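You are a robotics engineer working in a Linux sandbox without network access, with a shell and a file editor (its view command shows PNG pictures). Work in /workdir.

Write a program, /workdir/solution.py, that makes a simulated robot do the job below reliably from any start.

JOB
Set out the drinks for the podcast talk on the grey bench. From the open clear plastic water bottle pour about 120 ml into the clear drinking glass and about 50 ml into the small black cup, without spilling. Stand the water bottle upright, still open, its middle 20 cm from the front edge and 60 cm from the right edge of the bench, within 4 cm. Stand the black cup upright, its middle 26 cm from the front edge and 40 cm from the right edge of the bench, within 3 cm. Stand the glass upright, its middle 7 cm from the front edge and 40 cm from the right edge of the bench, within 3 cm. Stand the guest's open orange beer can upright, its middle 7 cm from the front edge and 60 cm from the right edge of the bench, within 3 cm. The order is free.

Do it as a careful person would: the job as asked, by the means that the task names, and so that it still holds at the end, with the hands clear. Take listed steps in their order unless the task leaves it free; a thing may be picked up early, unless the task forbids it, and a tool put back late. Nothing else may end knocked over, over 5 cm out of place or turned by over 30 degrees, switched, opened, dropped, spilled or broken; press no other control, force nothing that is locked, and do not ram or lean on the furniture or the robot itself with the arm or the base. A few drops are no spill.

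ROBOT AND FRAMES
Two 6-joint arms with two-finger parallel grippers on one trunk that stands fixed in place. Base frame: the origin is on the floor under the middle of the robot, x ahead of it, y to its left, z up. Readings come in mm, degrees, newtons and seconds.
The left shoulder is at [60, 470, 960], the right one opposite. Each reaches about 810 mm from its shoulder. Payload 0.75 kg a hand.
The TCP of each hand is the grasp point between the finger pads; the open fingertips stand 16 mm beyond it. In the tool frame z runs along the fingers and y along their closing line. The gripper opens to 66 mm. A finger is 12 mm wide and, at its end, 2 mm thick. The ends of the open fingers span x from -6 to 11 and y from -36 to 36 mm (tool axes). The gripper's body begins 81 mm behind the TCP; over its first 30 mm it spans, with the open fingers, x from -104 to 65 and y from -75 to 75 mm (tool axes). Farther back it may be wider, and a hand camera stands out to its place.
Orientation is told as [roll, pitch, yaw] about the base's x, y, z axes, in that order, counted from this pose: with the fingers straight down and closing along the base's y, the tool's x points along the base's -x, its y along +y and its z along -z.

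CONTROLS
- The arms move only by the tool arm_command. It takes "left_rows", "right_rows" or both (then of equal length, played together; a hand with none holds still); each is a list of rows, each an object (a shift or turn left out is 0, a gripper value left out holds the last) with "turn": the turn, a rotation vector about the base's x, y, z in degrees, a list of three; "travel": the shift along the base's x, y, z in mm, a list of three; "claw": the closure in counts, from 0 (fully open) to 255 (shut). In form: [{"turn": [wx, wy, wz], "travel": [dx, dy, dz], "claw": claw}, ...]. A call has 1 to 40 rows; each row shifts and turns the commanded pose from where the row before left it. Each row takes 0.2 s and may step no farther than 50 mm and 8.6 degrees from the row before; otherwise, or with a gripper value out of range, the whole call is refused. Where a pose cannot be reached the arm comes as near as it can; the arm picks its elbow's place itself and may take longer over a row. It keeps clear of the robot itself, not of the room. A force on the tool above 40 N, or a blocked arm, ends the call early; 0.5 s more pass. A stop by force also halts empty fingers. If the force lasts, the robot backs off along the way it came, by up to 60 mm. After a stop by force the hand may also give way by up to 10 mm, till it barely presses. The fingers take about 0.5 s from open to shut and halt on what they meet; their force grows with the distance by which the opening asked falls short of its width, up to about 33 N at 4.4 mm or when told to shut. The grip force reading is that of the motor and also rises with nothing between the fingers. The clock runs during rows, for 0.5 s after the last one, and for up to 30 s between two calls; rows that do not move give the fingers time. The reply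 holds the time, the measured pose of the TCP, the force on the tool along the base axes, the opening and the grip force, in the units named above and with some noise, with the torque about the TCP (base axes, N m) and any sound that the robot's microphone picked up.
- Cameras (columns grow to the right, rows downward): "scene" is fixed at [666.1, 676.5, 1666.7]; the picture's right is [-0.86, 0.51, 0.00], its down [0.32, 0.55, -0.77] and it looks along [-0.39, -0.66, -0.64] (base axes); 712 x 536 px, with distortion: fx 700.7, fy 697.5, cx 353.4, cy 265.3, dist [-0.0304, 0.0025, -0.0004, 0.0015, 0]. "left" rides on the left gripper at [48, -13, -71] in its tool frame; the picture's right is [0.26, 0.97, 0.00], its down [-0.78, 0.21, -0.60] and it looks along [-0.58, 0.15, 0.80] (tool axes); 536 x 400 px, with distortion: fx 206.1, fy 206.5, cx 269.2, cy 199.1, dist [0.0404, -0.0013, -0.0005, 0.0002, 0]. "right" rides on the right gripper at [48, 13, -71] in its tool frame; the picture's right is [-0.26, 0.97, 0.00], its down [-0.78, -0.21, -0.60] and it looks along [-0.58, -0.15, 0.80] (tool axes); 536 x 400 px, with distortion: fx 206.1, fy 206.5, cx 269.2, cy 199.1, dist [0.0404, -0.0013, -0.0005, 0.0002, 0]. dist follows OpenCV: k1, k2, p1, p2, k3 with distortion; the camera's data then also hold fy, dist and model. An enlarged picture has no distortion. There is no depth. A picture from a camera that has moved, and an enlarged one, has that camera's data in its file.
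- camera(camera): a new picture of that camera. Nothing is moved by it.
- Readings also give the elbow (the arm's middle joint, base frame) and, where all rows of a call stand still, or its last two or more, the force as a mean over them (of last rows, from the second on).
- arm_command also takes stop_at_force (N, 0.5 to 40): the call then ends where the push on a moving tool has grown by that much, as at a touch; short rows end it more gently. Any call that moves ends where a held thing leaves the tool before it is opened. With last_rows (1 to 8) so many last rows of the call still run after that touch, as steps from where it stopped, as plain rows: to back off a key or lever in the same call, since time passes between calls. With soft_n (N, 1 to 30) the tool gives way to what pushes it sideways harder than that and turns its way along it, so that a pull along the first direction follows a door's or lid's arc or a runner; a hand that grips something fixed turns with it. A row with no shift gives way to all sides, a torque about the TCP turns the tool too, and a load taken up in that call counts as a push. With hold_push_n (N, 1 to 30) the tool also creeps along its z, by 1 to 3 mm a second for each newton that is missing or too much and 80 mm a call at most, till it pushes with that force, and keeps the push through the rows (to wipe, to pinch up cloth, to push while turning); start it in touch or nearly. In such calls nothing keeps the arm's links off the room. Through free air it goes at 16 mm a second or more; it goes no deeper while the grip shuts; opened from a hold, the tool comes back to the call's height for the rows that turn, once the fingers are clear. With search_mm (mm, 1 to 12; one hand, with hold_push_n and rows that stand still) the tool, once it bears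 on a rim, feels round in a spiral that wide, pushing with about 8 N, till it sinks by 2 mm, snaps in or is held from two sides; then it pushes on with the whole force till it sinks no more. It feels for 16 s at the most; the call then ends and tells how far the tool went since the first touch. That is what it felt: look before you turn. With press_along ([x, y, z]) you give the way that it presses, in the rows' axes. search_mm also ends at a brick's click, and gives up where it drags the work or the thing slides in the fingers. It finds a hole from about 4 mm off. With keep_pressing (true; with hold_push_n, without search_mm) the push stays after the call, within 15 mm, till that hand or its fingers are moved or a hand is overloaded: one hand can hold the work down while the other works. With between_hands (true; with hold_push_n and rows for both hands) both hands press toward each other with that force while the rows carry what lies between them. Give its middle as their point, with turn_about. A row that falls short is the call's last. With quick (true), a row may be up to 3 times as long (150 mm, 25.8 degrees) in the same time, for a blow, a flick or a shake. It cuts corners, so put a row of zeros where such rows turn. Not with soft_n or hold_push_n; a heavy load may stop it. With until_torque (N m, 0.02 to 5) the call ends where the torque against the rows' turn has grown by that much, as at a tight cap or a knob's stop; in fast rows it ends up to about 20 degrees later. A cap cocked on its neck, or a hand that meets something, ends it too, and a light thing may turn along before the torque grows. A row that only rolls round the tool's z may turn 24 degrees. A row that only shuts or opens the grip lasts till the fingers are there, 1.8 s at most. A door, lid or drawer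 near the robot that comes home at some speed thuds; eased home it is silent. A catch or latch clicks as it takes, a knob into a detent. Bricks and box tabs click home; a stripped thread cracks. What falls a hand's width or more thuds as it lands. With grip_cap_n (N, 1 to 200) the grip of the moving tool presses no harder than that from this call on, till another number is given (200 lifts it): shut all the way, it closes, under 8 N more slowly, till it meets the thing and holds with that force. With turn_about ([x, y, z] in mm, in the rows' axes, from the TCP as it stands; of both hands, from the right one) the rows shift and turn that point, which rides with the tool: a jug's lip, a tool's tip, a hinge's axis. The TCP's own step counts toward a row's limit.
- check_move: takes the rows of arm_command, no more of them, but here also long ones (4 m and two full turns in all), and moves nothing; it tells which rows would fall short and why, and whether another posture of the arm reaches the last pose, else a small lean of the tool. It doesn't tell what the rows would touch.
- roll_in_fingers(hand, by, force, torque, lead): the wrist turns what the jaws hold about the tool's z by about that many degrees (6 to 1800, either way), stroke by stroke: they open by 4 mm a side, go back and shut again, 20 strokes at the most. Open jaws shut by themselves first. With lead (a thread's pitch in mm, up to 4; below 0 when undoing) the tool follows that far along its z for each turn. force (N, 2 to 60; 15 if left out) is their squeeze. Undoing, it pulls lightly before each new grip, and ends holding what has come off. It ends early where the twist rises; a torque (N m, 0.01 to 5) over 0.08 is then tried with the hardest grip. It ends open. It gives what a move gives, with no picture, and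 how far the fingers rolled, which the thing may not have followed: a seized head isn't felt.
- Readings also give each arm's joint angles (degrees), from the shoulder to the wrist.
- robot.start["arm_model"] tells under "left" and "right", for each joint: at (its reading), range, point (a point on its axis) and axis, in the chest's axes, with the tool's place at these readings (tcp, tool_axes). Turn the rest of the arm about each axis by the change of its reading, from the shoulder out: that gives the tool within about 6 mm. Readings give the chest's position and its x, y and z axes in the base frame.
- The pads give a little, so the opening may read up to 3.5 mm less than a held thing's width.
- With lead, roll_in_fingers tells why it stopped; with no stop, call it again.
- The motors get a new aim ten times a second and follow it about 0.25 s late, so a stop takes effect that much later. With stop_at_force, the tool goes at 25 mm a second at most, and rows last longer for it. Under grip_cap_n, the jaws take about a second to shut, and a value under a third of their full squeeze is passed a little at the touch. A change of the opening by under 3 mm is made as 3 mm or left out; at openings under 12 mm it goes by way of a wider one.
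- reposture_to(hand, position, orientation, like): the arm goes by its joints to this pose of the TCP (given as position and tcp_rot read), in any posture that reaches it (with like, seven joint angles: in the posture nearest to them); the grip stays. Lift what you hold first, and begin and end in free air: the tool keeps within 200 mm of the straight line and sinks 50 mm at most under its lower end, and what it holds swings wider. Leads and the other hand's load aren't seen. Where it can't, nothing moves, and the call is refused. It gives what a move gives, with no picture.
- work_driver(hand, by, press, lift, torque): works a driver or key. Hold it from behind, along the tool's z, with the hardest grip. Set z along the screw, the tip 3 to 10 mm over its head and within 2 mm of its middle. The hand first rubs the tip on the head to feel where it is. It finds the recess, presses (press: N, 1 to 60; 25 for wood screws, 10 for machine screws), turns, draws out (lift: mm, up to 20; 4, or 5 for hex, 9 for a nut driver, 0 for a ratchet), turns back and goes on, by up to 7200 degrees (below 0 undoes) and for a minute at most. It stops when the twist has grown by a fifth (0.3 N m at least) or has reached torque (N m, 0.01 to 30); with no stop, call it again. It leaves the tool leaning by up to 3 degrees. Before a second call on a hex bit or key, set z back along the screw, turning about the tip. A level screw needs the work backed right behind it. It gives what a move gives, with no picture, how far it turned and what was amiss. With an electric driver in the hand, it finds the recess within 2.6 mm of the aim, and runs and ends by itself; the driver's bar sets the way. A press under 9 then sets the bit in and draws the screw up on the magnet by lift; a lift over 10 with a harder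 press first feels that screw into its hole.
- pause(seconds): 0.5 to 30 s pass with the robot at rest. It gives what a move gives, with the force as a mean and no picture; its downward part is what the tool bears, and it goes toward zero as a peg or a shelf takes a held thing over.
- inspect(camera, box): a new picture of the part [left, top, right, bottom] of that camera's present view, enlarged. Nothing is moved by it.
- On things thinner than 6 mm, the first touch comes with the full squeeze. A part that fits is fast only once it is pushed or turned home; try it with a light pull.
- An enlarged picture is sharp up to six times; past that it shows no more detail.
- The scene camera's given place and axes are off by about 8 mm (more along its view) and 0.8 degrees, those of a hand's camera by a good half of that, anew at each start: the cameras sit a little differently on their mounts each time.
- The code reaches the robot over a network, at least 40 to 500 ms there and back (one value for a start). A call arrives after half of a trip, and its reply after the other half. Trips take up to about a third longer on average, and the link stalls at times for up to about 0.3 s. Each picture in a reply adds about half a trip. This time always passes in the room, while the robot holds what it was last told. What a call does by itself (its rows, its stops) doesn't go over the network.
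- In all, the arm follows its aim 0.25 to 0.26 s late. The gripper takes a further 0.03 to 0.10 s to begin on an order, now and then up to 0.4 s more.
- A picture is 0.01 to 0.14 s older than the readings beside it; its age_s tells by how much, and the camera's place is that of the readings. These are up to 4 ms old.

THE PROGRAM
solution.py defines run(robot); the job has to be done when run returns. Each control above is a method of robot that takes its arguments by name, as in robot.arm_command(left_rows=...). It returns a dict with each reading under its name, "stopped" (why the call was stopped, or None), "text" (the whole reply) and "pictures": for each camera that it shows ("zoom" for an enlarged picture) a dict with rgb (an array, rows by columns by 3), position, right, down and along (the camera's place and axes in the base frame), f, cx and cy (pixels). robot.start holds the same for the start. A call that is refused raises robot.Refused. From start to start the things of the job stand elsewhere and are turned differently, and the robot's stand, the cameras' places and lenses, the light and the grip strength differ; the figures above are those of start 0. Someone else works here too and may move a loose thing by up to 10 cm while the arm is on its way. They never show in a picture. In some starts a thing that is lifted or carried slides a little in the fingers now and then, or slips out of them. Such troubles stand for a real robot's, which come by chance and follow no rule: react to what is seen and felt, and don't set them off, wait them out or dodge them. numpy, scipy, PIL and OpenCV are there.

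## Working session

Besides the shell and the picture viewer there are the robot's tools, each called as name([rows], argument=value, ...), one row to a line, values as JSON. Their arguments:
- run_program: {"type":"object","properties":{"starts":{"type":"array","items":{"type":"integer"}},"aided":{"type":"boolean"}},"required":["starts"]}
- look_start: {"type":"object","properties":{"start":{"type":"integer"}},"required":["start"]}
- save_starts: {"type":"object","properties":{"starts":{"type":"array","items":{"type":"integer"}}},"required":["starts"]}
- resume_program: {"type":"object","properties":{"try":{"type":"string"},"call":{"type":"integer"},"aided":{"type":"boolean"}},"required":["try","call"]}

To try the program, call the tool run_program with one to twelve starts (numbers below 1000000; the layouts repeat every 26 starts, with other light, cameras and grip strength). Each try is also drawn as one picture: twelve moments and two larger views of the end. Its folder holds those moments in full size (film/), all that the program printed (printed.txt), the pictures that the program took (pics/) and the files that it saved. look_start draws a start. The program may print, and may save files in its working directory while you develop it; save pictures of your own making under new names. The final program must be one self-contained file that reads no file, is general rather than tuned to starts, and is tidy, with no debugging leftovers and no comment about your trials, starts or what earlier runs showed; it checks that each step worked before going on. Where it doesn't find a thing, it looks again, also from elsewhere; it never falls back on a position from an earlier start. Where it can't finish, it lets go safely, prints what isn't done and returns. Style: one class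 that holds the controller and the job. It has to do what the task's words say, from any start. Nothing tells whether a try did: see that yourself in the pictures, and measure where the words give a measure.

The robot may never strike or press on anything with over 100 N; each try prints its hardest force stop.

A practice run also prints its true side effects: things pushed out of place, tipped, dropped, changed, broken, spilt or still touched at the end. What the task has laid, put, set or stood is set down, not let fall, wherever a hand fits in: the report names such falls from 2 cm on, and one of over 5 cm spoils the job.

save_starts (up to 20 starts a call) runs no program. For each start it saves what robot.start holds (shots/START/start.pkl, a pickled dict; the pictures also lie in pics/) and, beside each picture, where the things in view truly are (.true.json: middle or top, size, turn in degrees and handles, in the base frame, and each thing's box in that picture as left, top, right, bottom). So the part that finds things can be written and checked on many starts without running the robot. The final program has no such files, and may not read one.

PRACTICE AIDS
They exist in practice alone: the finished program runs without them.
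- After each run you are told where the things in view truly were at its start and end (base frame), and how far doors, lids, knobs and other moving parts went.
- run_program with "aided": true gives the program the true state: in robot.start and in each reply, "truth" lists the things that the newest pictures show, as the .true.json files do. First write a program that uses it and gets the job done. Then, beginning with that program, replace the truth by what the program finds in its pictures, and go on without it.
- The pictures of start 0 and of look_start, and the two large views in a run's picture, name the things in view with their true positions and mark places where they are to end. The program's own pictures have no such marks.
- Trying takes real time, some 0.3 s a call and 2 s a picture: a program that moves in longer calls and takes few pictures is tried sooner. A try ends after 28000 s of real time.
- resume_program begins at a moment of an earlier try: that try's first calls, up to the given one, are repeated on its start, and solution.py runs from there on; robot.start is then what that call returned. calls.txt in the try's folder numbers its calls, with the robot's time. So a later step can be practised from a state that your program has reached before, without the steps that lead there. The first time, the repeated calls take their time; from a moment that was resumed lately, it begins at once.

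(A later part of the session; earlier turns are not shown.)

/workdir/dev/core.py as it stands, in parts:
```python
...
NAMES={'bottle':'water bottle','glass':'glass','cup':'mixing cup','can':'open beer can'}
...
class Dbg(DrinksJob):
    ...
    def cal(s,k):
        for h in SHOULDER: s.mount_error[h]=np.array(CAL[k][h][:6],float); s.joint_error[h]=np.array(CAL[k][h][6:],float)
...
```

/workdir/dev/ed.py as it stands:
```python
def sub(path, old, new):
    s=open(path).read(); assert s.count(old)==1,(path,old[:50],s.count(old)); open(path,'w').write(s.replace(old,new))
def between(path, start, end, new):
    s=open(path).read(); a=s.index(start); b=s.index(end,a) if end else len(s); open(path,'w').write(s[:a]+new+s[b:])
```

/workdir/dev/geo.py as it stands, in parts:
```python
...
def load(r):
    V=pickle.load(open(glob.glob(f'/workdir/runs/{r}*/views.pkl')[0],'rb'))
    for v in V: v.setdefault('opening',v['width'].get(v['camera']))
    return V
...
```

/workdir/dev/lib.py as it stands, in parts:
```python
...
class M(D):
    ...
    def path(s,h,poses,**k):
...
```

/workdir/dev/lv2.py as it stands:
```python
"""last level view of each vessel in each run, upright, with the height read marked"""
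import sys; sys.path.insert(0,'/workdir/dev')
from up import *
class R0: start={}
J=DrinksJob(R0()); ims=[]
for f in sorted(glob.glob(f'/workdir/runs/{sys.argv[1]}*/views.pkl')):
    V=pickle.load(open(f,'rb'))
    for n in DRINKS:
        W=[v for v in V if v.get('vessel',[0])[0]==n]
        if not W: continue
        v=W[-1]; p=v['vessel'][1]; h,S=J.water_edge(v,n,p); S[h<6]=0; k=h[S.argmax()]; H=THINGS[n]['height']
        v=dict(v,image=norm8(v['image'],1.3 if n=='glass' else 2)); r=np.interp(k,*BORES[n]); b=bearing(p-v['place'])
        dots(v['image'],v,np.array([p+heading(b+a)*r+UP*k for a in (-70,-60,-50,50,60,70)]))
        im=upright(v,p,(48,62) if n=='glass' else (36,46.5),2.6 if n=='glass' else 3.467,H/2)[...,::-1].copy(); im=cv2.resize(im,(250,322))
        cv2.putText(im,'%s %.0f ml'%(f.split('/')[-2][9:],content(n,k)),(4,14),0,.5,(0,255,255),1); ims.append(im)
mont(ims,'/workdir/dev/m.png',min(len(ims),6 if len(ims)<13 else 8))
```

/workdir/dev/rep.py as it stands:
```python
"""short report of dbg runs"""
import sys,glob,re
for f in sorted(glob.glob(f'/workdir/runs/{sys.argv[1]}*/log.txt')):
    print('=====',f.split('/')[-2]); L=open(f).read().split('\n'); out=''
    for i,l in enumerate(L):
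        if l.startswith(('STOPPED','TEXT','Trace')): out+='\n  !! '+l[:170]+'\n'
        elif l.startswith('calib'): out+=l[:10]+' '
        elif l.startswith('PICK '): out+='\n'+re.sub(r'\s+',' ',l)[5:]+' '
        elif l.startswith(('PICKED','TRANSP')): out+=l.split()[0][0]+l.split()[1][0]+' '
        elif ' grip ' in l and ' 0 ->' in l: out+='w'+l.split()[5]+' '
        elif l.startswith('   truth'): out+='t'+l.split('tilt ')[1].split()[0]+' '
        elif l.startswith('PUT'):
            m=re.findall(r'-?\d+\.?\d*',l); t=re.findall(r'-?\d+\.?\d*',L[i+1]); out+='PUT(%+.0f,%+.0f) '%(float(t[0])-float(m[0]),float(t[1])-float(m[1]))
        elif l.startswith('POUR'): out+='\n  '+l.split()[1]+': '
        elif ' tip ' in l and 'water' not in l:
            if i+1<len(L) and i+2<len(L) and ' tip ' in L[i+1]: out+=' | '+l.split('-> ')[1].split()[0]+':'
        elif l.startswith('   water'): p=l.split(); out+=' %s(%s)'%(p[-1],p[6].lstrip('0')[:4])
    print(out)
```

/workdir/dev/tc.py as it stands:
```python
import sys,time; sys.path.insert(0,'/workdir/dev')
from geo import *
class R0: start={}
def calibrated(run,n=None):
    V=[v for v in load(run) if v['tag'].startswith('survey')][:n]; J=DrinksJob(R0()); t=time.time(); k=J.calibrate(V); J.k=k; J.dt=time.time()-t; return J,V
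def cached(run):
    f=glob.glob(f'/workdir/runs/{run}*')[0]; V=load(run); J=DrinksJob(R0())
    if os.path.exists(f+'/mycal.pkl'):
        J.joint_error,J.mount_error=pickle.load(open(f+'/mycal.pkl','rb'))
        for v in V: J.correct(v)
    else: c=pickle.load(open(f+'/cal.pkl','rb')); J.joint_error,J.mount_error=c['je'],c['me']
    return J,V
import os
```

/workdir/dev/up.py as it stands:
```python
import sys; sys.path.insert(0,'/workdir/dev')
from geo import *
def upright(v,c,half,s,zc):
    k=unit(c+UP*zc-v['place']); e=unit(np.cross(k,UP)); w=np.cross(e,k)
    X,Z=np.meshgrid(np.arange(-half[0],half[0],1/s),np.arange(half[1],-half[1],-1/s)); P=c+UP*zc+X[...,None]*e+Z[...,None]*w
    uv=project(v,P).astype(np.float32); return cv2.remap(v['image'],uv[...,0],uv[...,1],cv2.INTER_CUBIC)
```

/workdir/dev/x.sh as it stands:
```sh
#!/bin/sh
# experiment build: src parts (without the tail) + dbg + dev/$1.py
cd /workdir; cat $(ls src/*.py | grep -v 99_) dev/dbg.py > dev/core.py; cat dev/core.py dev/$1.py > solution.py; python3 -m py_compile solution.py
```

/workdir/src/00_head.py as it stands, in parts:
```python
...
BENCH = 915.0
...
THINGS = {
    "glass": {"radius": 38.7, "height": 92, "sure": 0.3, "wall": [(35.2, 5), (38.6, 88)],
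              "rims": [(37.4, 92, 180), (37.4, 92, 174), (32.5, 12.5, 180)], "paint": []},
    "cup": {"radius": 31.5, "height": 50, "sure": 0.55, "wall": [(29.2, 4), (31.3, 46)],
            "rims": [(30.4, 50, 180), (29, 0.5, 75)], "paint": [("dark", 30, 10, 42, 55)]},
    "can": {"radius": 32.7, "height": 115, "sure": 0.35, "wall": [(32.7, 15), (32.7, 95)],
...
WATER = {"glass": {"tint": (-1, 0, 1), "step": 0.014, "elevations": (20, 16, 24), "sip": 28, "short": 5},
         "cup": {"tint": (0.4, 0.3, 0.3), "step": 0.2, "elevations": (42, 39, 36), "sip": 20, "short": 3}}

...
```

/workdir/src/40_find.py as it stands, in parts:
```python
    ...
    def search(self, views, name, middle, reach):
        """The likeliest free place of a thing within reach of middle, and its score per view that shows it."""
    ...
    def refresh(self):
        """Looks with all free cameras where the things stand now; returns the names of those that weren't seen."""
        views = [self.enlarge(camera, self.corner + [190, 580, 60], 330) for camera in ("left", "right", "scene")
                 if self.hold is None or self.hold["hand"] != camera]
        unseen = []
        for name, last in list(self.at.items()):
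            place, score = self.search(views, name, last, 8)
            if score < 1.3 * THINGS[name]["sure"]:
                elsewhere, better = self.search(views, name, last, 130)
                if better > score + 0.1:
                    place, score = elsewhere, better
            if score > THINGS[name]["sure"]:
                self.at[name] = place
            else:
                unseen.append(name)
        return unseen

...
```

```bash
cd /workdir && cat dev/sip.py; grep -n " fit \| tip \|water" runs/042_start144/log.txt | cut -c1-200 | sed -n 1,200p | tail -52
```

```text
import glob,re,numpy as np
from scipy.optimize import least_squares
D=[]
for f in sorted(glob.glob('/workdir/runs/0[3-9][0-9]*/log.txt')):
    if int(f.split('/')[-2][:3])<33: continue
    L=[l for l in open(f).read().split('\n') if ' tip ' in l or l.startswith('POUR')]; seq=[]; S=[]
    for l in L:
        if l.startswith('POUR'): seq=[]; S.append((l.split()[1],seq)); continue
        m=re.search(r'tip \w+ (\S+) -> (\S+) .*poured (\S+) R (\S+) brink (\S+)',l); seq.append([float(x) for x in m.groups()])
    for n,seq in S:
        rows=[]
        for a,b,c in zip(seq,seq[1:],seq[2:]):
            if abs(a[1]-3.5-b[0])<.11: rows.append((a[3],a[2],c[2]-a[2],a[1]-a[0],a[4]))
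        if rows: D.append((f.split('/')[-2],n,np.array(rows)))
if __name__=='__main__':
    np.set_printoptions(suppress=True,linewidth=200,precision=1)
    def g(p,e): e=np.maximum(e,0); return p[0]*e**p[1]
    def res(p): return np.concatenate([g(p,p[2+i]-r[:,1]-r[:,0])-r[:,2] for i,(_,_,r) in enumerate(D)])
    p=least_squares(res,np.r_[.1,1.4,[r[-1,0]+r[-1,1]+25 for _,_,r in D]],loss='soft_l1').x
    print(p[0],p[1],'rms',res(p).std(),[ (e,round(g(p,e),1)) for e in range(0,90,10)])
    for i,(f,n,r) in enumerate(D):
        r=r[(r[:,2]>0)|(r[:,1]>0)]; e=p[2+i]-r[:,1]-r[:,0]
        print(f,n,'C0 %.0f'%p[2+i],' '.join('[e%.0f m%.0f g%.0f d%+.1f]'%(x,g(p,x),y,z) for x,y,z in zip(e,r[:,2],r[:,3])),'=%.0f'%(r[-1,1]+r[-1,2]) if len(r) else '')
151:   fit v 59 off [-2.5  0.8 90.1] lean [0. 7. 0.] mid err [-8.1  5.7  2.5] tilt 78.1 79
152:#150 t222.1 tip glass 83.2 -> 83.2 True lip [  2.1   0.2 113.6] poured 25 R 278 brink 325 w 58.4
153:#152 t225.9 tip glass 79.7 -> 79.5 True lip [  1.7  -0.7 116.8] poured 25 R 355 brink 325 w 58.4
155:   water v 60 h 29.50 step 0.048 second 0.021 ml 57
157:   water v 61 h 29.75 step 0.054 second 0.015 ml 58
158:   fit v 63 off [-1.9  0.8 89. ] lean [0.  6.4 0. ] mid err [-8.9  6.3  1.9] tilt 79.8 81
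159:#159 t234.1 tip glass 84.3 -> 84.5 True lip [  2.6   0.2 112.4] poured 58 R 249 brink 301 w 58.4
160:#161 t238.0 tip glass 81.0 -> 81.2 True lip [  2.1  -0.5 116.1] poured 58 R 321 brink 301 w 58.4
162:   water v 64 h 37.25 step 0.051 second 0.014 ml 84
164:   water v 65 h 37.25 step 0.050 second 0.018 ml 84
165:   fit v 67 off [-1.4  0.9 88.8] lean [0.  5.8 0. ] mid err [-8.8  5.7  2.2] tilt 81.5 82
166:#168 t246.1 tip glass 85.3 -> 85.2 True lip [  1.3  -0.6 113.3] poured 84 R 234 brink 268 w 58.4
167:#170 t250.0 tip glass 81.7 -> 81.7 True lip [  2.5   1.  113.3] poured 84 R 310 brink 268 w 58.4
169:   water v 68 h 41.25 step 0.052 second 0.016 ml 98
171:   water v 69 h 41.50 step 0.052 second 0.012 ml 99
172:   fit v 71 off [-0.6  0.6 88.7] lean [0. 6. 0.] mid err [-9.6  5.6  2.5] tilt 81.7 82
173:#177 t258.2 tip glass 85.7 -> 86.0 True lip [  1.7   0.1 110.7] poured 99 R 217 brink 244 w 58.4
174:#179 t262.1 tip glass 82.5 -> 82.3 True lip [  2.5  -0.3 114.7] poured 99 R 298 brink 244 w 58.4
176:   water v 72 h 45.75 step 0.059 second 0.013 ml 114
178:   water v 73 h 45.75 step 0.050 second 0.021 ml 114
179:   fit v 75 off [-1.1  1.  88.7] lean [0.  6.1 0. ] mid err [-9.6  6.   2.4] tilt 82.4 83
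180:#186 t270.3 tip glass 85.8 -> 85.9 True lip [  3.1   0.1 112.3] poured 114 R 219 brink 228 w 58.4
181:#188 t274.2 tip glass 82.4 -> 82.6 True lip [  2.3   0.1 113.9] poured 114 R 292 brink 228 w 58.4
183:   water v 76 h 47.50 step 0.062 second 0.021 ml 121
185:   water v 77 h 47.50 step 0.068 second 0.016 ml 121
186:#193 t287.8 tip glass 0.0 -> -0.6 True lip [-114.7    1.5  243.6] poured 121 R 0 brink 223 w 58.4
188:   fit v 78 off [-2.9  0.7 87.9] lean [0.  3.9 0. ] mid err [-5.8  5.9  4.5] tilt 2.1 3
194:#199 t298.3 tip cup 0.0 -> -0.0 True lip [-114.5   -0.5  243.7] poured 0 R 0 brink 223 w 58.4
196:#201 t307.0 tip cup 81.6 -> 81.5 True lip [ 4.4  0.3 81.9] poured 0 R 314 brink 223 w 58.4
198:   water v 80 h 4.75 step 0.148 second 0.023 ml 4
199:   fit v 82 off [-2.3  0.8 88.2] lean [0.  8.1 0. ] mid err [-8.9  7.6  2.7] tilt 80.2 81
200:#205 t310.7 tip cup 85.8 -> 86.1 True lip [ 2.5 -0.2 73.3] poured 0 R 213 brink 253 w 58.4
201:#207 t314.8 tip cup 82.6 -> 82.4 True lip [-0.7 -1.3 76.6] poured 0 R 296 brink 253 w 58.4
203:   water v 83 h 10.00 step 1.104 second 0.344 ml 16
205:   water v 84 h 10.00 step 1.131 second 0.316 ml 16
206:   fit v 86 off [-2.5  0.8 88.2] lean [0.  8.1 0. ] mid err [-8.9  7.9  2.9] tilt 82.4 84
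207:#214 t323.2 tip cup 87.1 -> 87.4 True lip [ 1.7 -0.5 75.6] poured 16 R 183 brink 225 w 58.4
208:#216 t327.0 tip cup 84.0 -> 83.8 True lip [ 2.9  0.6 75.2] poured 16 R 265 brink 225 w 58.4
210:   water v 87 h 20.50 step 1.165 second 0.224 ml 41
212:   water v 88 h 20.50 step 1.173 second 0.248 ml 41
213:   fit v 90 off [-2.4  1.4 88.5] lean [0.  8.1 0. ] mid err [-8.3  7.1  3.2] tilt 83.8 85
214:#223 t334.9 tip cup 87.1 -> 87.2 True lip [ 2.4 -0.9 74.1] poured 41 R 188 brink 201 w 58.4
215:#225 t338.7 tip cup 83.7 -> 83.8 True lip [ 2.6 -1.1 73.8] poured 41 R 266 brink 201 w 58.4
217:   water v 91 h 21.50 step 1.186 second 0.216 ml 44
219:   water v 92 h 21.50 step 1.189 second 0.205 ml 44
220:   fit v 94 off [-2.4  1.4 88.6] lean [0.  8.2 0. ] mid err [-8.6  7.6  3. ] tilt 83.7 85
221:#232 t346.8 tip cup 87.4 -> 87.7 True lip [ 1.4 -0.4 74.8] poured 44 R 178 brink 190 w 58.4
222:#234 t350.8 tip cup 84.1 -> 83.8 True lip [ 1.7 -0.3 75.6] poured 44 R 264 brink 190 w 58.4
224:   water v 95 h 26.50 step 1.169 second 0.200 ml 56
226:   water v 96 h 26.75 step 1.166 second 0.172 ml 57
227:#239 t364.1 tip cup 0.0 -> -0.2 True lip [-118.4   -1.2  247. ] poured 57 R 0 brink 188 w 58.4
229:   fit v 97 off [-3.6  0.3 89.8] lean [0.  9.1 0. ] mid err [-7.2  5.3  4. ] tilt 1.1 0
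```

```bash
cd /workdir && sed -i 's/"sip": 20, "short": 3/"sip": 20, "short": 4/' src/00_head.py && python3 dev/lv2.py 042 && sh dev/x.sh e18
```

```text
(no output)
```

View /workdir/dev/m.png

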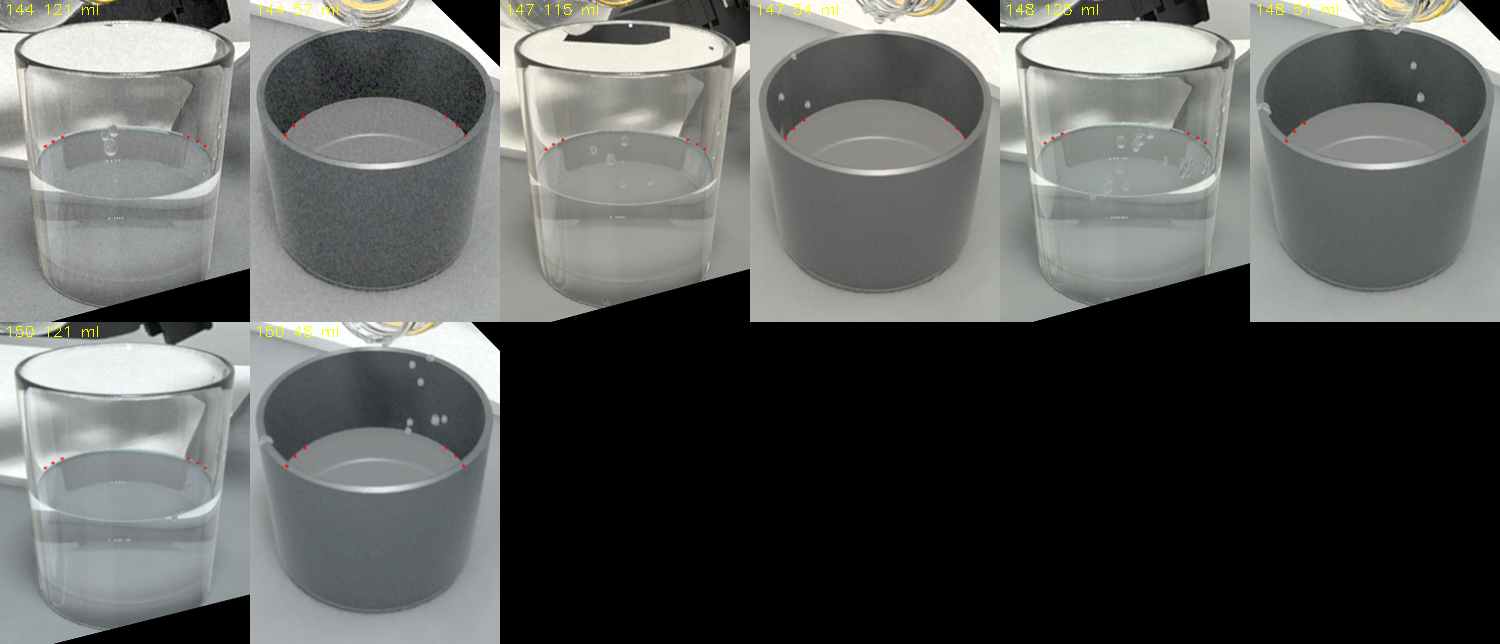

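run_program(starts=[151,152,153,155], aided=true)

```text
start 151: the program ran to its end; ended at 472 s after 329 calls; force stops 0; side effects: none; picture: runs/043_start151/film.png
truly, at the start (base frame, mm): water bottle middle [480.0, -40.0, 1021.0], turned -90.0 degrees; glass middle [510.0, -138.0, 961.0], turned 169.0 degrees; mixing cup middle [308.0, -225.0, 940.0], turned -117.0 degrees; open beer can middle [368.0, 248.0, 972.0], turned -13.0 degrees; green spray bottle trigger middle [628.0, 474.0, 1105.0], turned to -0.0 degrees (shut 0.0, open 20.0); green spray bottle middle [597.0, 463.0, 1032.0], turned -160.0 degrees; foam windscreen middle [600.0, 745.0, 1126.0], turned -90.0 degrees; hair dryer middle [617.0, 268.0, 942.0], turned -90.0 degrees; cutting comb middle [615.0, 600.0, 917.0], turned 0.0 degrees; face towel middle [471.0, -476.0, 918.0], its own corners [[316.0, -317.0, 918.0], [313.0, -620.0, 921.0], [617.0, -628.0, 918.0], [619.0, -326.0, 918.0]], 100% lying open; neck brush middle [700.0, 525.0, 980.0], turned -90.0 degrees; desk microphone middle [600.0, 745.0, 1022.0], turned -90.0 degrees; hair dryer switch middle [612.0, 228.0, 968.0], slid to 0.0 (shut 0.0, open 12.0)
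truly, at the end (base frame, mm): water bottle middle [440.0, -50.0, 1021.0], turned -93.0 degrees; glass middle [317.0, -249.0, 961.0], turned 172.0 degrees; mixing cup middle [506.0, -253.0, 940.0], turned -132.0 degrees; open beer can middle [312.0, -54.0, 972.0], turned -40.0 degrees; lid middle [500.0, 80.0, 921.0], turned -90.0 degrees; face towel middle [471.0, -476.0, 918.0], its own corners [[316.0, -317.0, 918.0], [313.0, -620.0, 921.0], [617.0, -628.0, 918.0], [619.0, -326.0, 918.0]], 100% lying open; hair dryer middle [617.0, 268.0, 942.0], turned -90.0 degrees
truly, parts that move: green spray bottle trigger turns from 0 (shut) to 20 (open) degrees: -0 at the start, -0 to -0 on the way, -0 at the end; hair dryer switch slides from 0 (shut) to 12 (open) mm: 0 at the start, 0 to 0 on the way, 0 at the end; towel warmer door turns from 0 (shut) to 88 (open) degrees: -0 at the start, -0 to -0 on the way, -0 at the end; stock cabinet top drawer slides from 0 (shut) to 430 (open) mm: 0 at the start, 0 to 0 on the way, 0 at the end; towel warmer power key slides from 0 (shut) to 2 (open) mm: -0 at the start, -0 to -0 on the way, -0 at the end; UV steriliser power key slides from 0 (shut) to 2 (open) mm: -0 at the start, -0 to -0 on the way, -0 at the end; UV steriliser door turns from 0 (shut) to 88 (open) degrees: -0 at the start, -0 to -0 on the way, -0 at the end; stock cabinet second drawer slides from 0 (shut) to 430 (open) mm: 0 at the start, 0 to 0 on the way, 0 at the end
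Done: 121 ml in the glass, 55 ml in the cup.
{'cup': array([ 5., -2.]), 'bottle': array([-1.,  1.]), 'glass': array([5., 2.]), 'can': array([ 0., -2.])}

start 152: the program ran to its end; ended at 450 s after 312 calls; force stops 0; side effects: none; picture: runs/043_start152/film.png
truly, at the start (base frame, mm): water bottle middle [538.0, -69.0, 1021.0], turned -67.0 degrees; glass middle [472.0, -251.0, 961.0], turned -160.0 degrees; mixing cup middle [285.0, -136.0, 940.0], turned -73.0 degrees; open beer can middle [308.0, 29.0, 972.0], turned 91.0 degrees; green spray bottle trigger middle [628.0, 424.0, 1105.0], turned to -0.0 degrees (shut 0.0, open 20.0); green spray bottle middle [598.0, 413.0, 1032.0], turned -160.0 degrees; foam windscreen middle [600.0, 695.0, 1126.0], turned -90.0 degrees; cutting comb middle [615.0, 550.0, 917.0], turned 0.0 degrees; desk microphone middle [600.0, 695.0, 1022.0], turned -90.0 degrees; neck brush middle [700.0, 475.0, 980.0], turned -90.0 degrees; hair dryer middle [617.0, 218.0, 942.0], turned -90.0 degrees
truly, at the end (base frame, mm): water bottle middle [439.0, -98.0, 1021.0], turned -65.0 degrees; glass middle [314.0, -303.0, 961.0], turned -150.0 degrees; mixing cup middle [499.0, -299.0, 940.0], turned -103.0 degrees; open beer can middle [314.0, -102.0, 972.0], turned 86.0 degrees; lid middle [500.0, 30.0, 921.0], turned -90.0 degrees; face towel middle [471.0, -526.0, 918.0], its own corners [[316.0, -367.0, 918.0], [313.0, -670.0, 921.0], [617.0, -678.0, 918.0], [619.0, -376.0, 918.0]], 100% lying open
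truly, parts that move: green spray bottle trigger turns from 0 (shut) to 20 (open) degrees: -0 at the start, -0 to -0 on the way, -0 at the end; stock cabinet top drawer slides from 0 (shut) to 430 (open) mm: 0 at the start, 0 to 0 on the way, 0 at the end; towel warmer door turns from 0 (shut) to 88 (open) degrees: -0 at the start, -0 to -0 on the way, -0 at the end; UV steriliser door turns from 0 (shut) to 88 (open) degrees: -0 at the start, -0 to -0 on the way, -0 at the end; UV steriliser power key slides from 0 (shut) to 2 (open) mm: -0 at the start, -0 to -0 on the way, -0 at the end; towel warmer power key slides from 0 (shut) to 2 (open) mm: -0 at the start, -0 to -0 on the way, -0 at the end; hair dryer switch slides from 0 (shut) to 12 (open) mm: 0 at the start, 0 to 0 on the way, 0 at the end; stock cabinet second drawer slides from 0 (shut) to 430 (open) mm: 0 at the start, 0 to 0 on the way, 0 at the end
Done: 116 ml in the glass, 56 ml in the cup.
{'glass': array([ 4., -4.]), 'cup': array([-2.,  0.]), 'bottle': array([-1., -0.]), 'can': array([ 3., -4.])}

start 153: the program ran to its end; ended at 469 s after 318 calls; force stops 0; side effects: none; picture: runs/043_start153/film.png
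truly, at the start (base frame, mm): water bottle middle [543.0, 22.0, 1021.0], turned -89.0 degrees; glass middle [525.0, -88.0, 961.0], turned -96.0 degrees; mixing cup middle [367.0, -219.0, 940.0], turned 75.0 degrees; open beer can middle [396.0, 264.0, 972.0], turned -97.0 degrees; face towel middle [521.0, -426.0, 918.0], its own corners [[366.0, -267.0, 918.0], [363.0, -570.0, 921.0], [667.0, -578.0, 918.0], [669.0, -276.0, 918.0]], 100% lying open; green spray bottle trigger middle [678.0, 524.0, 1105.0], turned to -0.0 degrees (shut 0.0, open 20.0); green spray bottle middle [647.0, 513.0, 1032.0], turned -160.0 degrees; hair dryer middle [667.0, 318.0, 942.0], turned -90.0 degrees
truly, at the end (base frame, mm): water bottle middle [491.0, 2.0, 1021.0], turned -114.0 degrees; glass middle [362.0, -198.0, 961.0], turned -85.0 degrees; mixing cup middle [550.0, -195.0, 940.0], turned 68.0 degrees; open beer can middle [360.0, -2.0, 972.0], turned -124.0 degrees; lid middle [550.0, 130.0, 921.0], turned -90.0 degrees; face towel middle [521.0, -426.0, 918.0], its own corners [[366.0, -267.0, 918.0], [363.0, -570.0, 921.0], [667.0, -578.0, 918.0], [669.0, -276.0, 918.0]], 100% lying open
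truly, parts that move: green spray bottle trigger turns from 0 (shut) to 20 (open) degrees: -0 at the start, -0 to -0 on the way, -0 at the end; towel warmer door turns from 0 (shut) to 88 (open) degrees: -0 at the start, -0 to -0 on the way, -0 at the end; stock cabinet top drawer slides from 0 (shut) to 430 (open) mm: 0 at the start, 0 to 0 on the way, 0 at the end; UV steriliser power key slides from 0 (shut) to 2 (open) mm: -0 at the start, -0 to -0 on the way, -0 at the end; UV steriliser door turns from 0 (shut) to 88 (open) degrees: -0 at the start, -0 to -0 on the way, -0 at the end; towel warmer power key slides from 0 (shut) to 2 (open) mm: -0 at the start, -0 to -0 on the way, -0 at the end; hair dryer switch slides from 0 (shut) to 12 (open) mm: 0 at the start, 0 to 0 on the way, 0 at the end; stock cabinet second drawer slides from 0 (shut) to 430 (open) mm: 0 at the start, 0 to 0 on the way, 0 at the end
Done: 119 ml in the glass, 49 ml in the cup.
{'cup': array([-1.,  2.]), 'glass': array([ 1., -1.]), 'bottle': array([3., 0.]), 'can': array([ 0., -4.])}

start 155: the program ran to its end; ended at 454 s after 324 calls; force stops 0; side effects: none; picture: runs/043_start155/film.png
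truly, at the start (base frame, mm): water bottle middle [588.0, -24.0, 1021.0], turned 97.0 degrees; glass middle [548.0, -155.0, 961.0], turned 16.0 degrees; mixing cup middle [328.0, -65.0, 940.0], turned 170.0 degrees; open beer can middle [463.0, 141.0, 972.0], turned 4.0 degrees; green spray bottle trigger middle [678.0, 524.0, 1105.0], turned to -0.0 degrees (shut 0.0, open 20.0); green spray bottle middle [648.0, 513.0, 1032.0], turned -160.0 degrees; hair dryer middle [667.0, 318.0, 942.0], turned -90.0 degrees; face towel middle [521.0, -426.0, 918.0], its own corners [[366.0, -267.0, 918.0], [363.0, -570.0, 921.0], [667.0, -578.0, 918.0], [669.0, -276.0, 918.0]], 100% lying open
truly, at the end (base frame, mm): water bottle middle [493.0, 3.0, 1021.0], turned 85.0 degrees; glass middle [364.0, -198.0, 961.0], turned 29.0 degrees; mixing cup middle [549.0, -198.0, 940.0], turned -166.0 degrees; open beer can middle [362.0, -4.0, 972.0], turned -14.0 degrees; lid middle [550.0, 130.0, 921.0], turned -90.0 degrees; face towel middle [521.0, -426.0, 918.0], its own corners [[366.0, -267.0, 918.0], [363.0, -570.0, 921.0], [667.0, -578.0, 918.0], [669.0, -276.0, 918.0]], 100% lying open
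truly, parts that move: green spray bottle trigger turns from 0 (shut) to 20 (open) degrees: -0 at the start, -0 to -0 on the way, -0 at the end; towel warmer door turns from 0 (shut) to 88 (open) degrees: -0 at the start, -0 to -0 on the way, -0 at the end; UV steriliser power key slides from 0 (shut) to 2 (open) mm: -0 at the start, -0 to -0 on the way, -0 at the end; UV steriliser door turns from 0 (shut) to 88 (open) degrees: -0 at the start, -0 to -0 on the way, -0 at the end; towel warmer power key slides from 0 (shut) to 2 (open) mm: -0 at the start, -0 to -0 on the way, -0 at the end; hair dryer switch slides from 0 (shut) to 12 (open) mm: 0 at the start, 0 to 0 on the way, 0 at the end; stock cabinet top drawer slides from 0 (shut) to 430 (open) mm: 0 at the start, 0 to 0 on the way, 0 at the end
Done: 117 ml in the glass, 50 ml in the cup.
{'glass': array([3., 1.]), 'cup': array([-2.,  1.]), 'bottle': array([1., 1.]), 'can': array([ 2., -5.])}
```

```bash
cd /workdir; python3 dev/rep.py 043 2>&1 | cut -c1-260; python3 dev/lv2.py 043; grep -h "WATCH" runs/04[23]*/log.txt | grep -c None
```

```text
===== 043_start151
calib 1013 
cup [ 0. -30.4 42. ] dip 60.0 az 44.49 w5.4 PT t1 TT t4 PUT(+5,-1) t0 
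glass [ 0. -37.4 84. ] dip 60.0 az 36.37 w4.2 PT t2 TT t9 PUT(+21,+8) t0 
bottle [ 3. 0. 90.] dip 10.0 az 30.63 w58.2 PT t1 TT t1 
  glass:  59(.004) | 66.9: 199(.008) | 75.0: 201(.005) | 78.8: 247(.007) | 81.5: 204(.004) | 83.9: 259(.011) | 86.7: 21(.025) 21(.024) | 88.3: 51(.044) 50(.038) | 89.8: 86(.046) 86(.049) | 90.4: 102(.047) 101(.055) | 90.8: 112(.055) 112(.055) | 90.8: 121(.059)
  cup:  1(.378) | 91.0: 8(1.20) 9(1.15) | 92.6: 38(1.09) 38(1.04) | 92.5: 43(1.10) 43(1.13) | 92.8: 50(1.15) 45(1.18) 45(1.12) | 93.2: 55(1.13) 55(1.11)TT t2 PUT(+1,+2) t0 
glass [ 0. -37.4 84. ] dip 60.0 az 39.66 w4.5 PT t3 TT t3 PUT(+7,+4) t0 
can [ 0. 0. 85.] dip 45.0 az -35.99 w63.0 PT t1 TT t1 PUT(+0,-1) t0 
===== 043_start152
calib 1277 
glass [ 0. -37.4 84. ] dip 60.0 az 28.08 PF t0 
glass [ 0. -37.4 84. ] dip 60.0 az 25.47 w5.4 PT t4 TT t3 PUT(+4,-6) t0 
cup [ 0. -30.4 42. ] dip 60.0 az 55.91 w5.0 PT t6 TT t6 PUT(-1,-2) t0 
bottle [ 3. 0. 90.] dip 10.0 az 24.94 w58.2 PT t0 TT t1 
  glass:  32(.005) | 66.5: 32(.007) | 75.5: 21(.006) | 78.8: 32(.007) | 81.6: 31(.005) | 84.3: 11(.042) 12(.034) | 86.1: 36(.043) 36(.044) | 87.1: 63(.043) 62(.040) | 88.3: 85(.065) 84(.057) | 89.6: 107(.063) 107(.053) | 89.5: 116(.055) 116(.058)TT t0 
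  cup:  2(1.04) | 89.9: 20(1.04) 19(.998) | 90.8: 30(1.08) 31(1.05) | 91.7: 43(1.10) 42(1.12) | 91.6: 56(1.00) 56(.975)TT t1 PUT(-2,-1) t0 
can [ 0. 0. 85.] dip 45.0 az -60.71 w62.9 PT t1 TT t0 PUT(+1,-2) t0 
===== 043_start153
calib 1236 
cup [ 0. -30.4 42. ] dip 60.0 az 39.12 w5.2 PT t3 TT t2 PUT(-0,+3) t0 
glass [ 0. -37.4 84. ] dip 60.0 az 39.31 w4.4 PT t2 TT t2 PUT(+2,-2) t0 
bottle [ 3. 0. 90.] dip 10.0 az 30.46 w58.8 PT t1 TT t0 PUT(+1,+3) t0 
bottle [ 3. 0. 90.] dip 10.0 az 32.56 w58.1 PT t1 TT t1 
  glass:  44(.004) | 66.8: 5(.005) | 75.1: 27(.005) | 78.8: 43(.004) | 81.5: 45(.003) | 83.6: 20(.032) 20(.034) | 85.5: 47(.041) 47(.046) | 86.5: 70(.070) 70(.063) | 88.3: 99(.068) 99(.073) | 88.4: 112(.079) 112(.079) | 88.6: 119(.075) 119(.076)TT t1 
  cup:  1(.404) | 88.2: 7(1.14) 7(1.16) | 89.6: 35(1.06) 34(1.10) | 89.6: 43(1.18) 43(1.09) | 89.9: 49(1.12) 49(1.12)TT t1 PUT(+2,+1) t0 
can [ 0. 0. 85.] dip 45.0 az -31.48 w64.8 PT t1 TT t1 PUT(-2,-3) t0 
===== 043_start155
calib 1089 
glass [ 0. -37.4 84. ] dip 60.0 az 32.92 w5.1 PT t2 TT t2 PUT(+5,+0) t0 
cup [ 0. 30.4 42. ] dip 60.0 az 56.64 PF t0 
cup [ 0. 30.4 42. ] dip 60.0 az 9.18 w5.1 PT t2 TT t1 PUT(+0,+1) t0 
bottle [ 3. 0. 90.] dip 10.0 az 15.39 w57.6 PT t1 TT t2 PUT(+3,+0) t0 
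bottle [ 3. 0. 90.] dip 10.0 az 32.65 w57.4 PT t0 TT t1 
  glass:  4(.006) | 66.8: 6(.003) | 75.0: 32(.003) | 78.8: 43(.007) | 81.5: 6(.006) | 83.8: 11(.035) 18(.037) 10(.035) 17(.036) 10(.036) | 85.7: 47(.055) 47(.055) | 87.1: 76(.087) 76(.092) | 88.1: 103(.093) 102(.091) | 88.4: 117(.085) 116(.087)TT t1 
  cup:  2(1.45) | 88.1: 16(1.13) 16(1.14) | 88.6: 26(1.10) 26(1.12) | 90.0: 50(1.13) 49(1.17)TT t1 PUT(+4,+1) t0 
can [ 0. 0. 85.] dip 45.0 az -39.5 w62.1 PT t1 TT t1 PUT(+1,-2) t0 
3
```

View /workdir/dev/m.png

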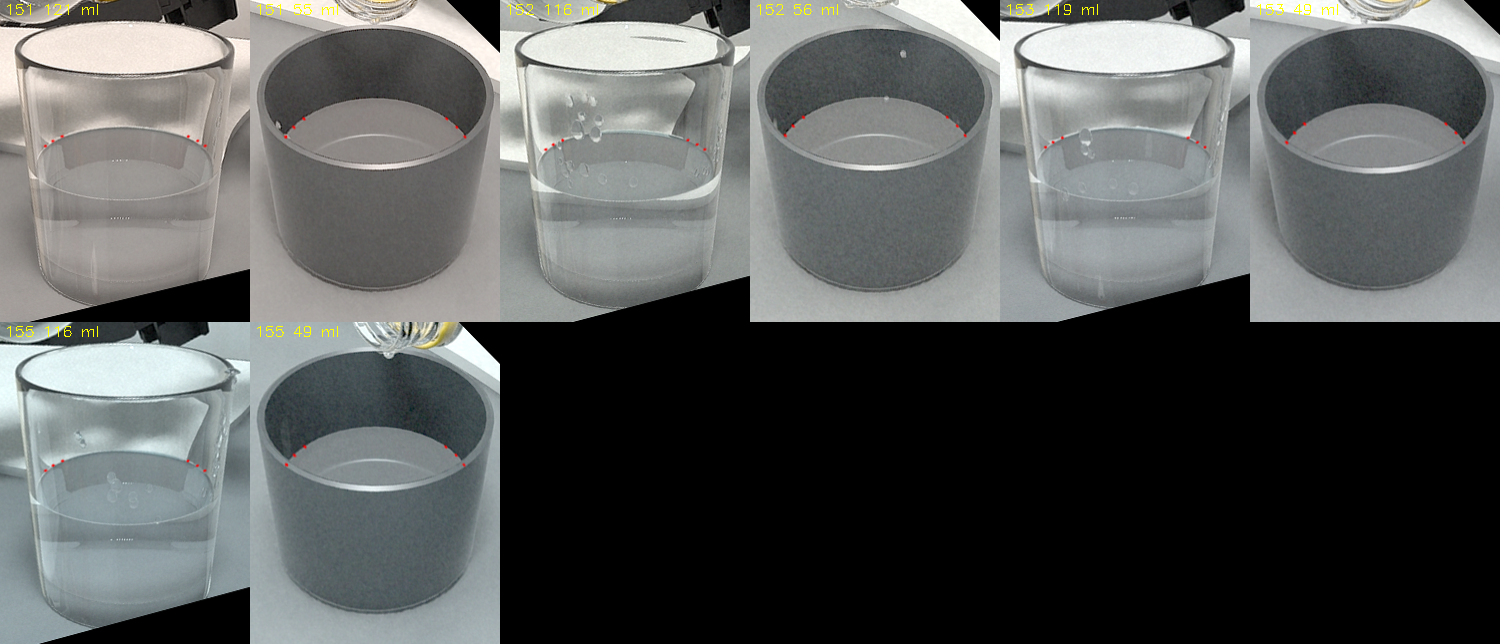

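```bash
cd /workdir && grep -n "search glass\|PICK\|PUT\|truth glass\|bench\|WATCH.*glass\|watch.*glass" runs/043_start151/log.txt | cut -c1-170
```

```text
21:bench [ 241. -652.  915.] [ 240. -650.]
25:   search glass v17 n18 r400 [ 508.2 -139.2] 0.44 err [-1.8 -1.2]
29:   search glass v17 n1 r24 [ 511.2 -140.6] 0.62 err [ 1.2 -2.6]
35:   search glass v20 n3 r8 [ 509.4 -139.2] 0.49 err [-0.6 -1.2]
36:PICK cup [  0.  -30.4  42. ] dip 60.0 az 44.49
42:   search glass v23 n3 r8 [ 509.  -139.2] 0.45 err [-1.  -1.2]
50:PICKED True
61:PUT cup [ 501.4 -252.2  915. ]
67:   search glass v28 n3 r8 [ 509.2 -139.2] 0.49 err [-0.8 -1.2]
69:PICK glass [  0.  -37.4  84. ] dip 60.0 az 36.37
74:   search glass v31 n3 r8 [ 508.4 -139.4] 0.55 err [-1.6 -1.4]
77:WATCH 20 glass v 32 [-1.6 -2.4  4.7] err [-3.2 -3.8  4.7]
79:WATCH 11 glass v 33 [0.  0.7 2.9] err [-3.2 -3.1  2.9]
83:PICKED True
84:   truth glass [511.0, -141.0, 993.0] tilt 2 yaw 170.0 [945.0, 1040.0]
87:   truth glass [325.0, -247.0, 970.0] tilt 9 yaw 170.0 [917.0, 1024.0]
94:PUT glass [ 310.9 -252.5  915. ]
95:   truth glass [332.0, -244.0, 961.0] tilt 0 yaw 170.0 [915.0, 1007.0]
101:   search glass v36 n3 r8 [ 324.9 -245.7] 0.45 err [-7.1 -1.7]
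102:PICK bottle [ 3.  0. 90.] dip 10.0 az 30.63
108:   search glass v39 n3 r8 [ 332.5 -244.9] 0.20 err [ 0.5 -0.9]
109:   search glass v39 n3 r130 [ 414.7 -279.1] 0.21 err [ 82.7 -35.1]
117:PICKED True
126:   watch 25 glass v 43 [7.9 5.8 1. ] err [0.8 4.1 1. ]
128:   watch 25 glass v 44 [-0.6  1.4  0.3] err [1.1 3.4 0.3]
133:   watch 25 glass v 47 [-0.2  1.4  0.4] err [1.5 3.3 0.4]
138:   watch 25 glass v 50 [-0.5  1.5  0.2] err [1.2 3.4 0.2]
143:   watch 25 glass v 53 [-0.4  1.4  0.3] err [1.3 3.3 0.3]
148:   watch 25 glass v 56 [-0.3  1.2  0. ] err [1.3 3.2 0. ]
153:   watch 25 glass v 59 [-0.7  1.6  0.3] err [1.  3.6 0.3]
158:   watch 25 glass v 62 [-1.   2.3  0.7] err [0.7 4.3 0.7]
160:   watch 25 glass v 63 [-0.9  2.   0.5] err [0.8 3.9 0.5]
165:   watch 25 glass v 66 [-1.   2.2  0.6] err [0.7 4.2 0.6]
167:   watch 25 glass v 67 [-0.9  1.9  0.5] err [0.8 3.8 0.5]
172:   watch 25 glass v 70 [-0.6  2.2  0.6] err [1.  4.2 0.6]
174:   watch 25 glass v 71 [-0.7  2.4  0.5] err [1.  4.3 0.5]
179:   watch 25 glass v 74 [-0.6  2.   0.6] err [1.  3.9 0.6]
181:   watch 25 glass v 75 [-0.9  2.2  0.6] err [0.8 4.1 0.6]
186:   watch 25 glass v 78 [-0.8  2.3  0.6] err [0.8 4.2 0.6]
188:   watch 25 glass v 79 [-0.9  2.3  0.6] err [0.8 4.2 0.6]
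193:   watch 25 glass v 82 [-0.8  2.2  0.6] err [0.8 4.1 0.6]
195:   watch 25 glass v 83 [-0.8  2.2  0.7] err [0.8 4.2 0.7]
259:PUT bottle [438.7 -51.9 915. ]
265:   search glass v111 n3 r8 [ 332.3 -244.3] 0.65 err [ 0.3 -0.3]
267:PICK glass [  0.  -37.4  84. ] dip 60.0 az 39.66
272:   search glass v114 n3 r8 [ 329.9 -244.7] 0.63 err [-2.1 -0.7]
275:WATCH 20 glass v 115 [-2.  -1.9  5.3] err [-4.1 -2.6  5.3]
277:WATCH 11 glass v 116 [0.2 1.1 3.3] err [-3.9 -1.4  3.3]
281:PICKED True
282:   truth glass [332.0, -249.0, 991.0] tilt 3 yaw 172.0 [942.0, 1039.0]
285:   truth glass [315.0, -253.0, 992.0] tilt 3 yaw 173.0 [943.0, 1041.0]
292:PUT glass [ 309.7 -253.   915. ]
293:   truth glass [317.0, -249.0, 961.0] tilt 0 yaw 172.0 [915.0, 1007.0]
299:   search glass v119 n3 r8 [ 317.3 -250.2] 0.69 err [ 0.3 -1.2]
300:PICK can [ 0.  0. 85.] dip 45.0 az -35.99
306:   search glass v122 n3 r8 [ 318.1 -250.6] 0.68 err [ 1.1 -1.6]
314:PICKED True
325:PUT can [311.6 -52.6 915. ]
331:   search glass v127 n3 r8 [ 316.1 -250.4] 0.68 err [-0.9 -1.4]
```

```bash
cd /workdir && python3 - <<'E'
import sys; sys.path.insert(0,'/workdir/dev')
from ed import *
sub('src/40_find.py','''            if score < 1.3 * THINGS[name]["sure"]:
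                elsewhere, better = self.search(views, name, last, 130)
                if better > score + 0.1:
''','''            strayed = np.abs(place - last).max() > 11
            if strayed or score < 1.3 * THINGS[name]["sure"]:
                elsewhere, better = self.search(views, name, last, 130)
                if better > score + (0 if strayed else 0.1):
''')
E
cat > dev/rf.py <<'E'
"""replay refresh decisions of dbg runs with the present code"""
import sys,re; sys.path.insert(0,'/workdir/dev')
from tc import *
for run in sys.argv[1:]:
    f=glob.glob(f'/workdir/runs/{run}*')[0]; J,V=cached(run); J.corner=pickle.load(open(f+'/cal.pkl','rb'))['corner']
    last={}
    for l in open(f+'/log.txt'):
        m=re.match(r'\s+search (\w+) v(\d+) n(\d+) r(\d+) \[\s*(\S+)\s+(\S+?)\s*\] (\S+) err (.*)',l)
        if l.startswith('PUT'):
            p=re.findall(r'-?\d+\.?\d*',l); last[l.split()[1]]=np.array([float(x) for x in p])
        if not m: continue
        n,k,c,r=m[1],int(m[2]),int(m[3]),int(m[4]); p=np.array([float(m[5]),float(m[6]),BENCH])
        if r==8 and n in last and np.abs(p-last[n]).max()>11:
            J.at={}; views=V[k-c+1:k+1]; e,b=J.search(views,n,last[n],130); T=[v['truth'].get(NAMES[n]) for v in views][-1]
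            print(run,n,k,'last',last[n][:2],'local',p[:2],m[7],'wide',e[:2],'%.2f'%b,'true',T and T['centre'][:2])
        if r in (8,400) and float(m[7])>THINGS[n]['sure']: last[n]=p
E
sh dev/x.sh e18; python3 dev/rf.py 043_start151 043_start152 043_start153 043_start155 042_start144 042_start147 042_start148 042_start150 041_start29 041_start143 041_start146 2>&1 | cut -c1-170
```

```text
043_start151 glass 36 last [ 310.9 -252.5] local [ 324.9 -245.7] 0.45 wide [ 331.3 -244.1] 0.74 true [332.0, -244.0]
043_start152 glass 28 last [ 471.8 -250.6] local [ 481.9 -237.1] 0.05 wide [ 431.6 -292.8] 0.63 true [432.0, -294.0]
043_start152 glass 31 last [ 471.8 -250.6] local [ 431.5 -292.7] 0.64 wide [ 431.4 -292.6] 0.64 true [432.0, -294.0]
043_start155 cup 39 last [326.4 -65.2] local [383.  -96.3] 1.14 wide [383.  -96.4] 1.14 true [384.0, -96.0]
042_start148 cup 28 last [ 333.4 -187.2] local [ 319.4 -200.9] -0.10 wide [ 412.8 -195.4] 1.17 true [410.0, -193.0]
042_start148 cup 31 last [ 333.4 -187.2] local [ 412.8 -194.9] 1.18 wide [ 412.8 -195. ] 1.18 true [410.0, -193.0]
```

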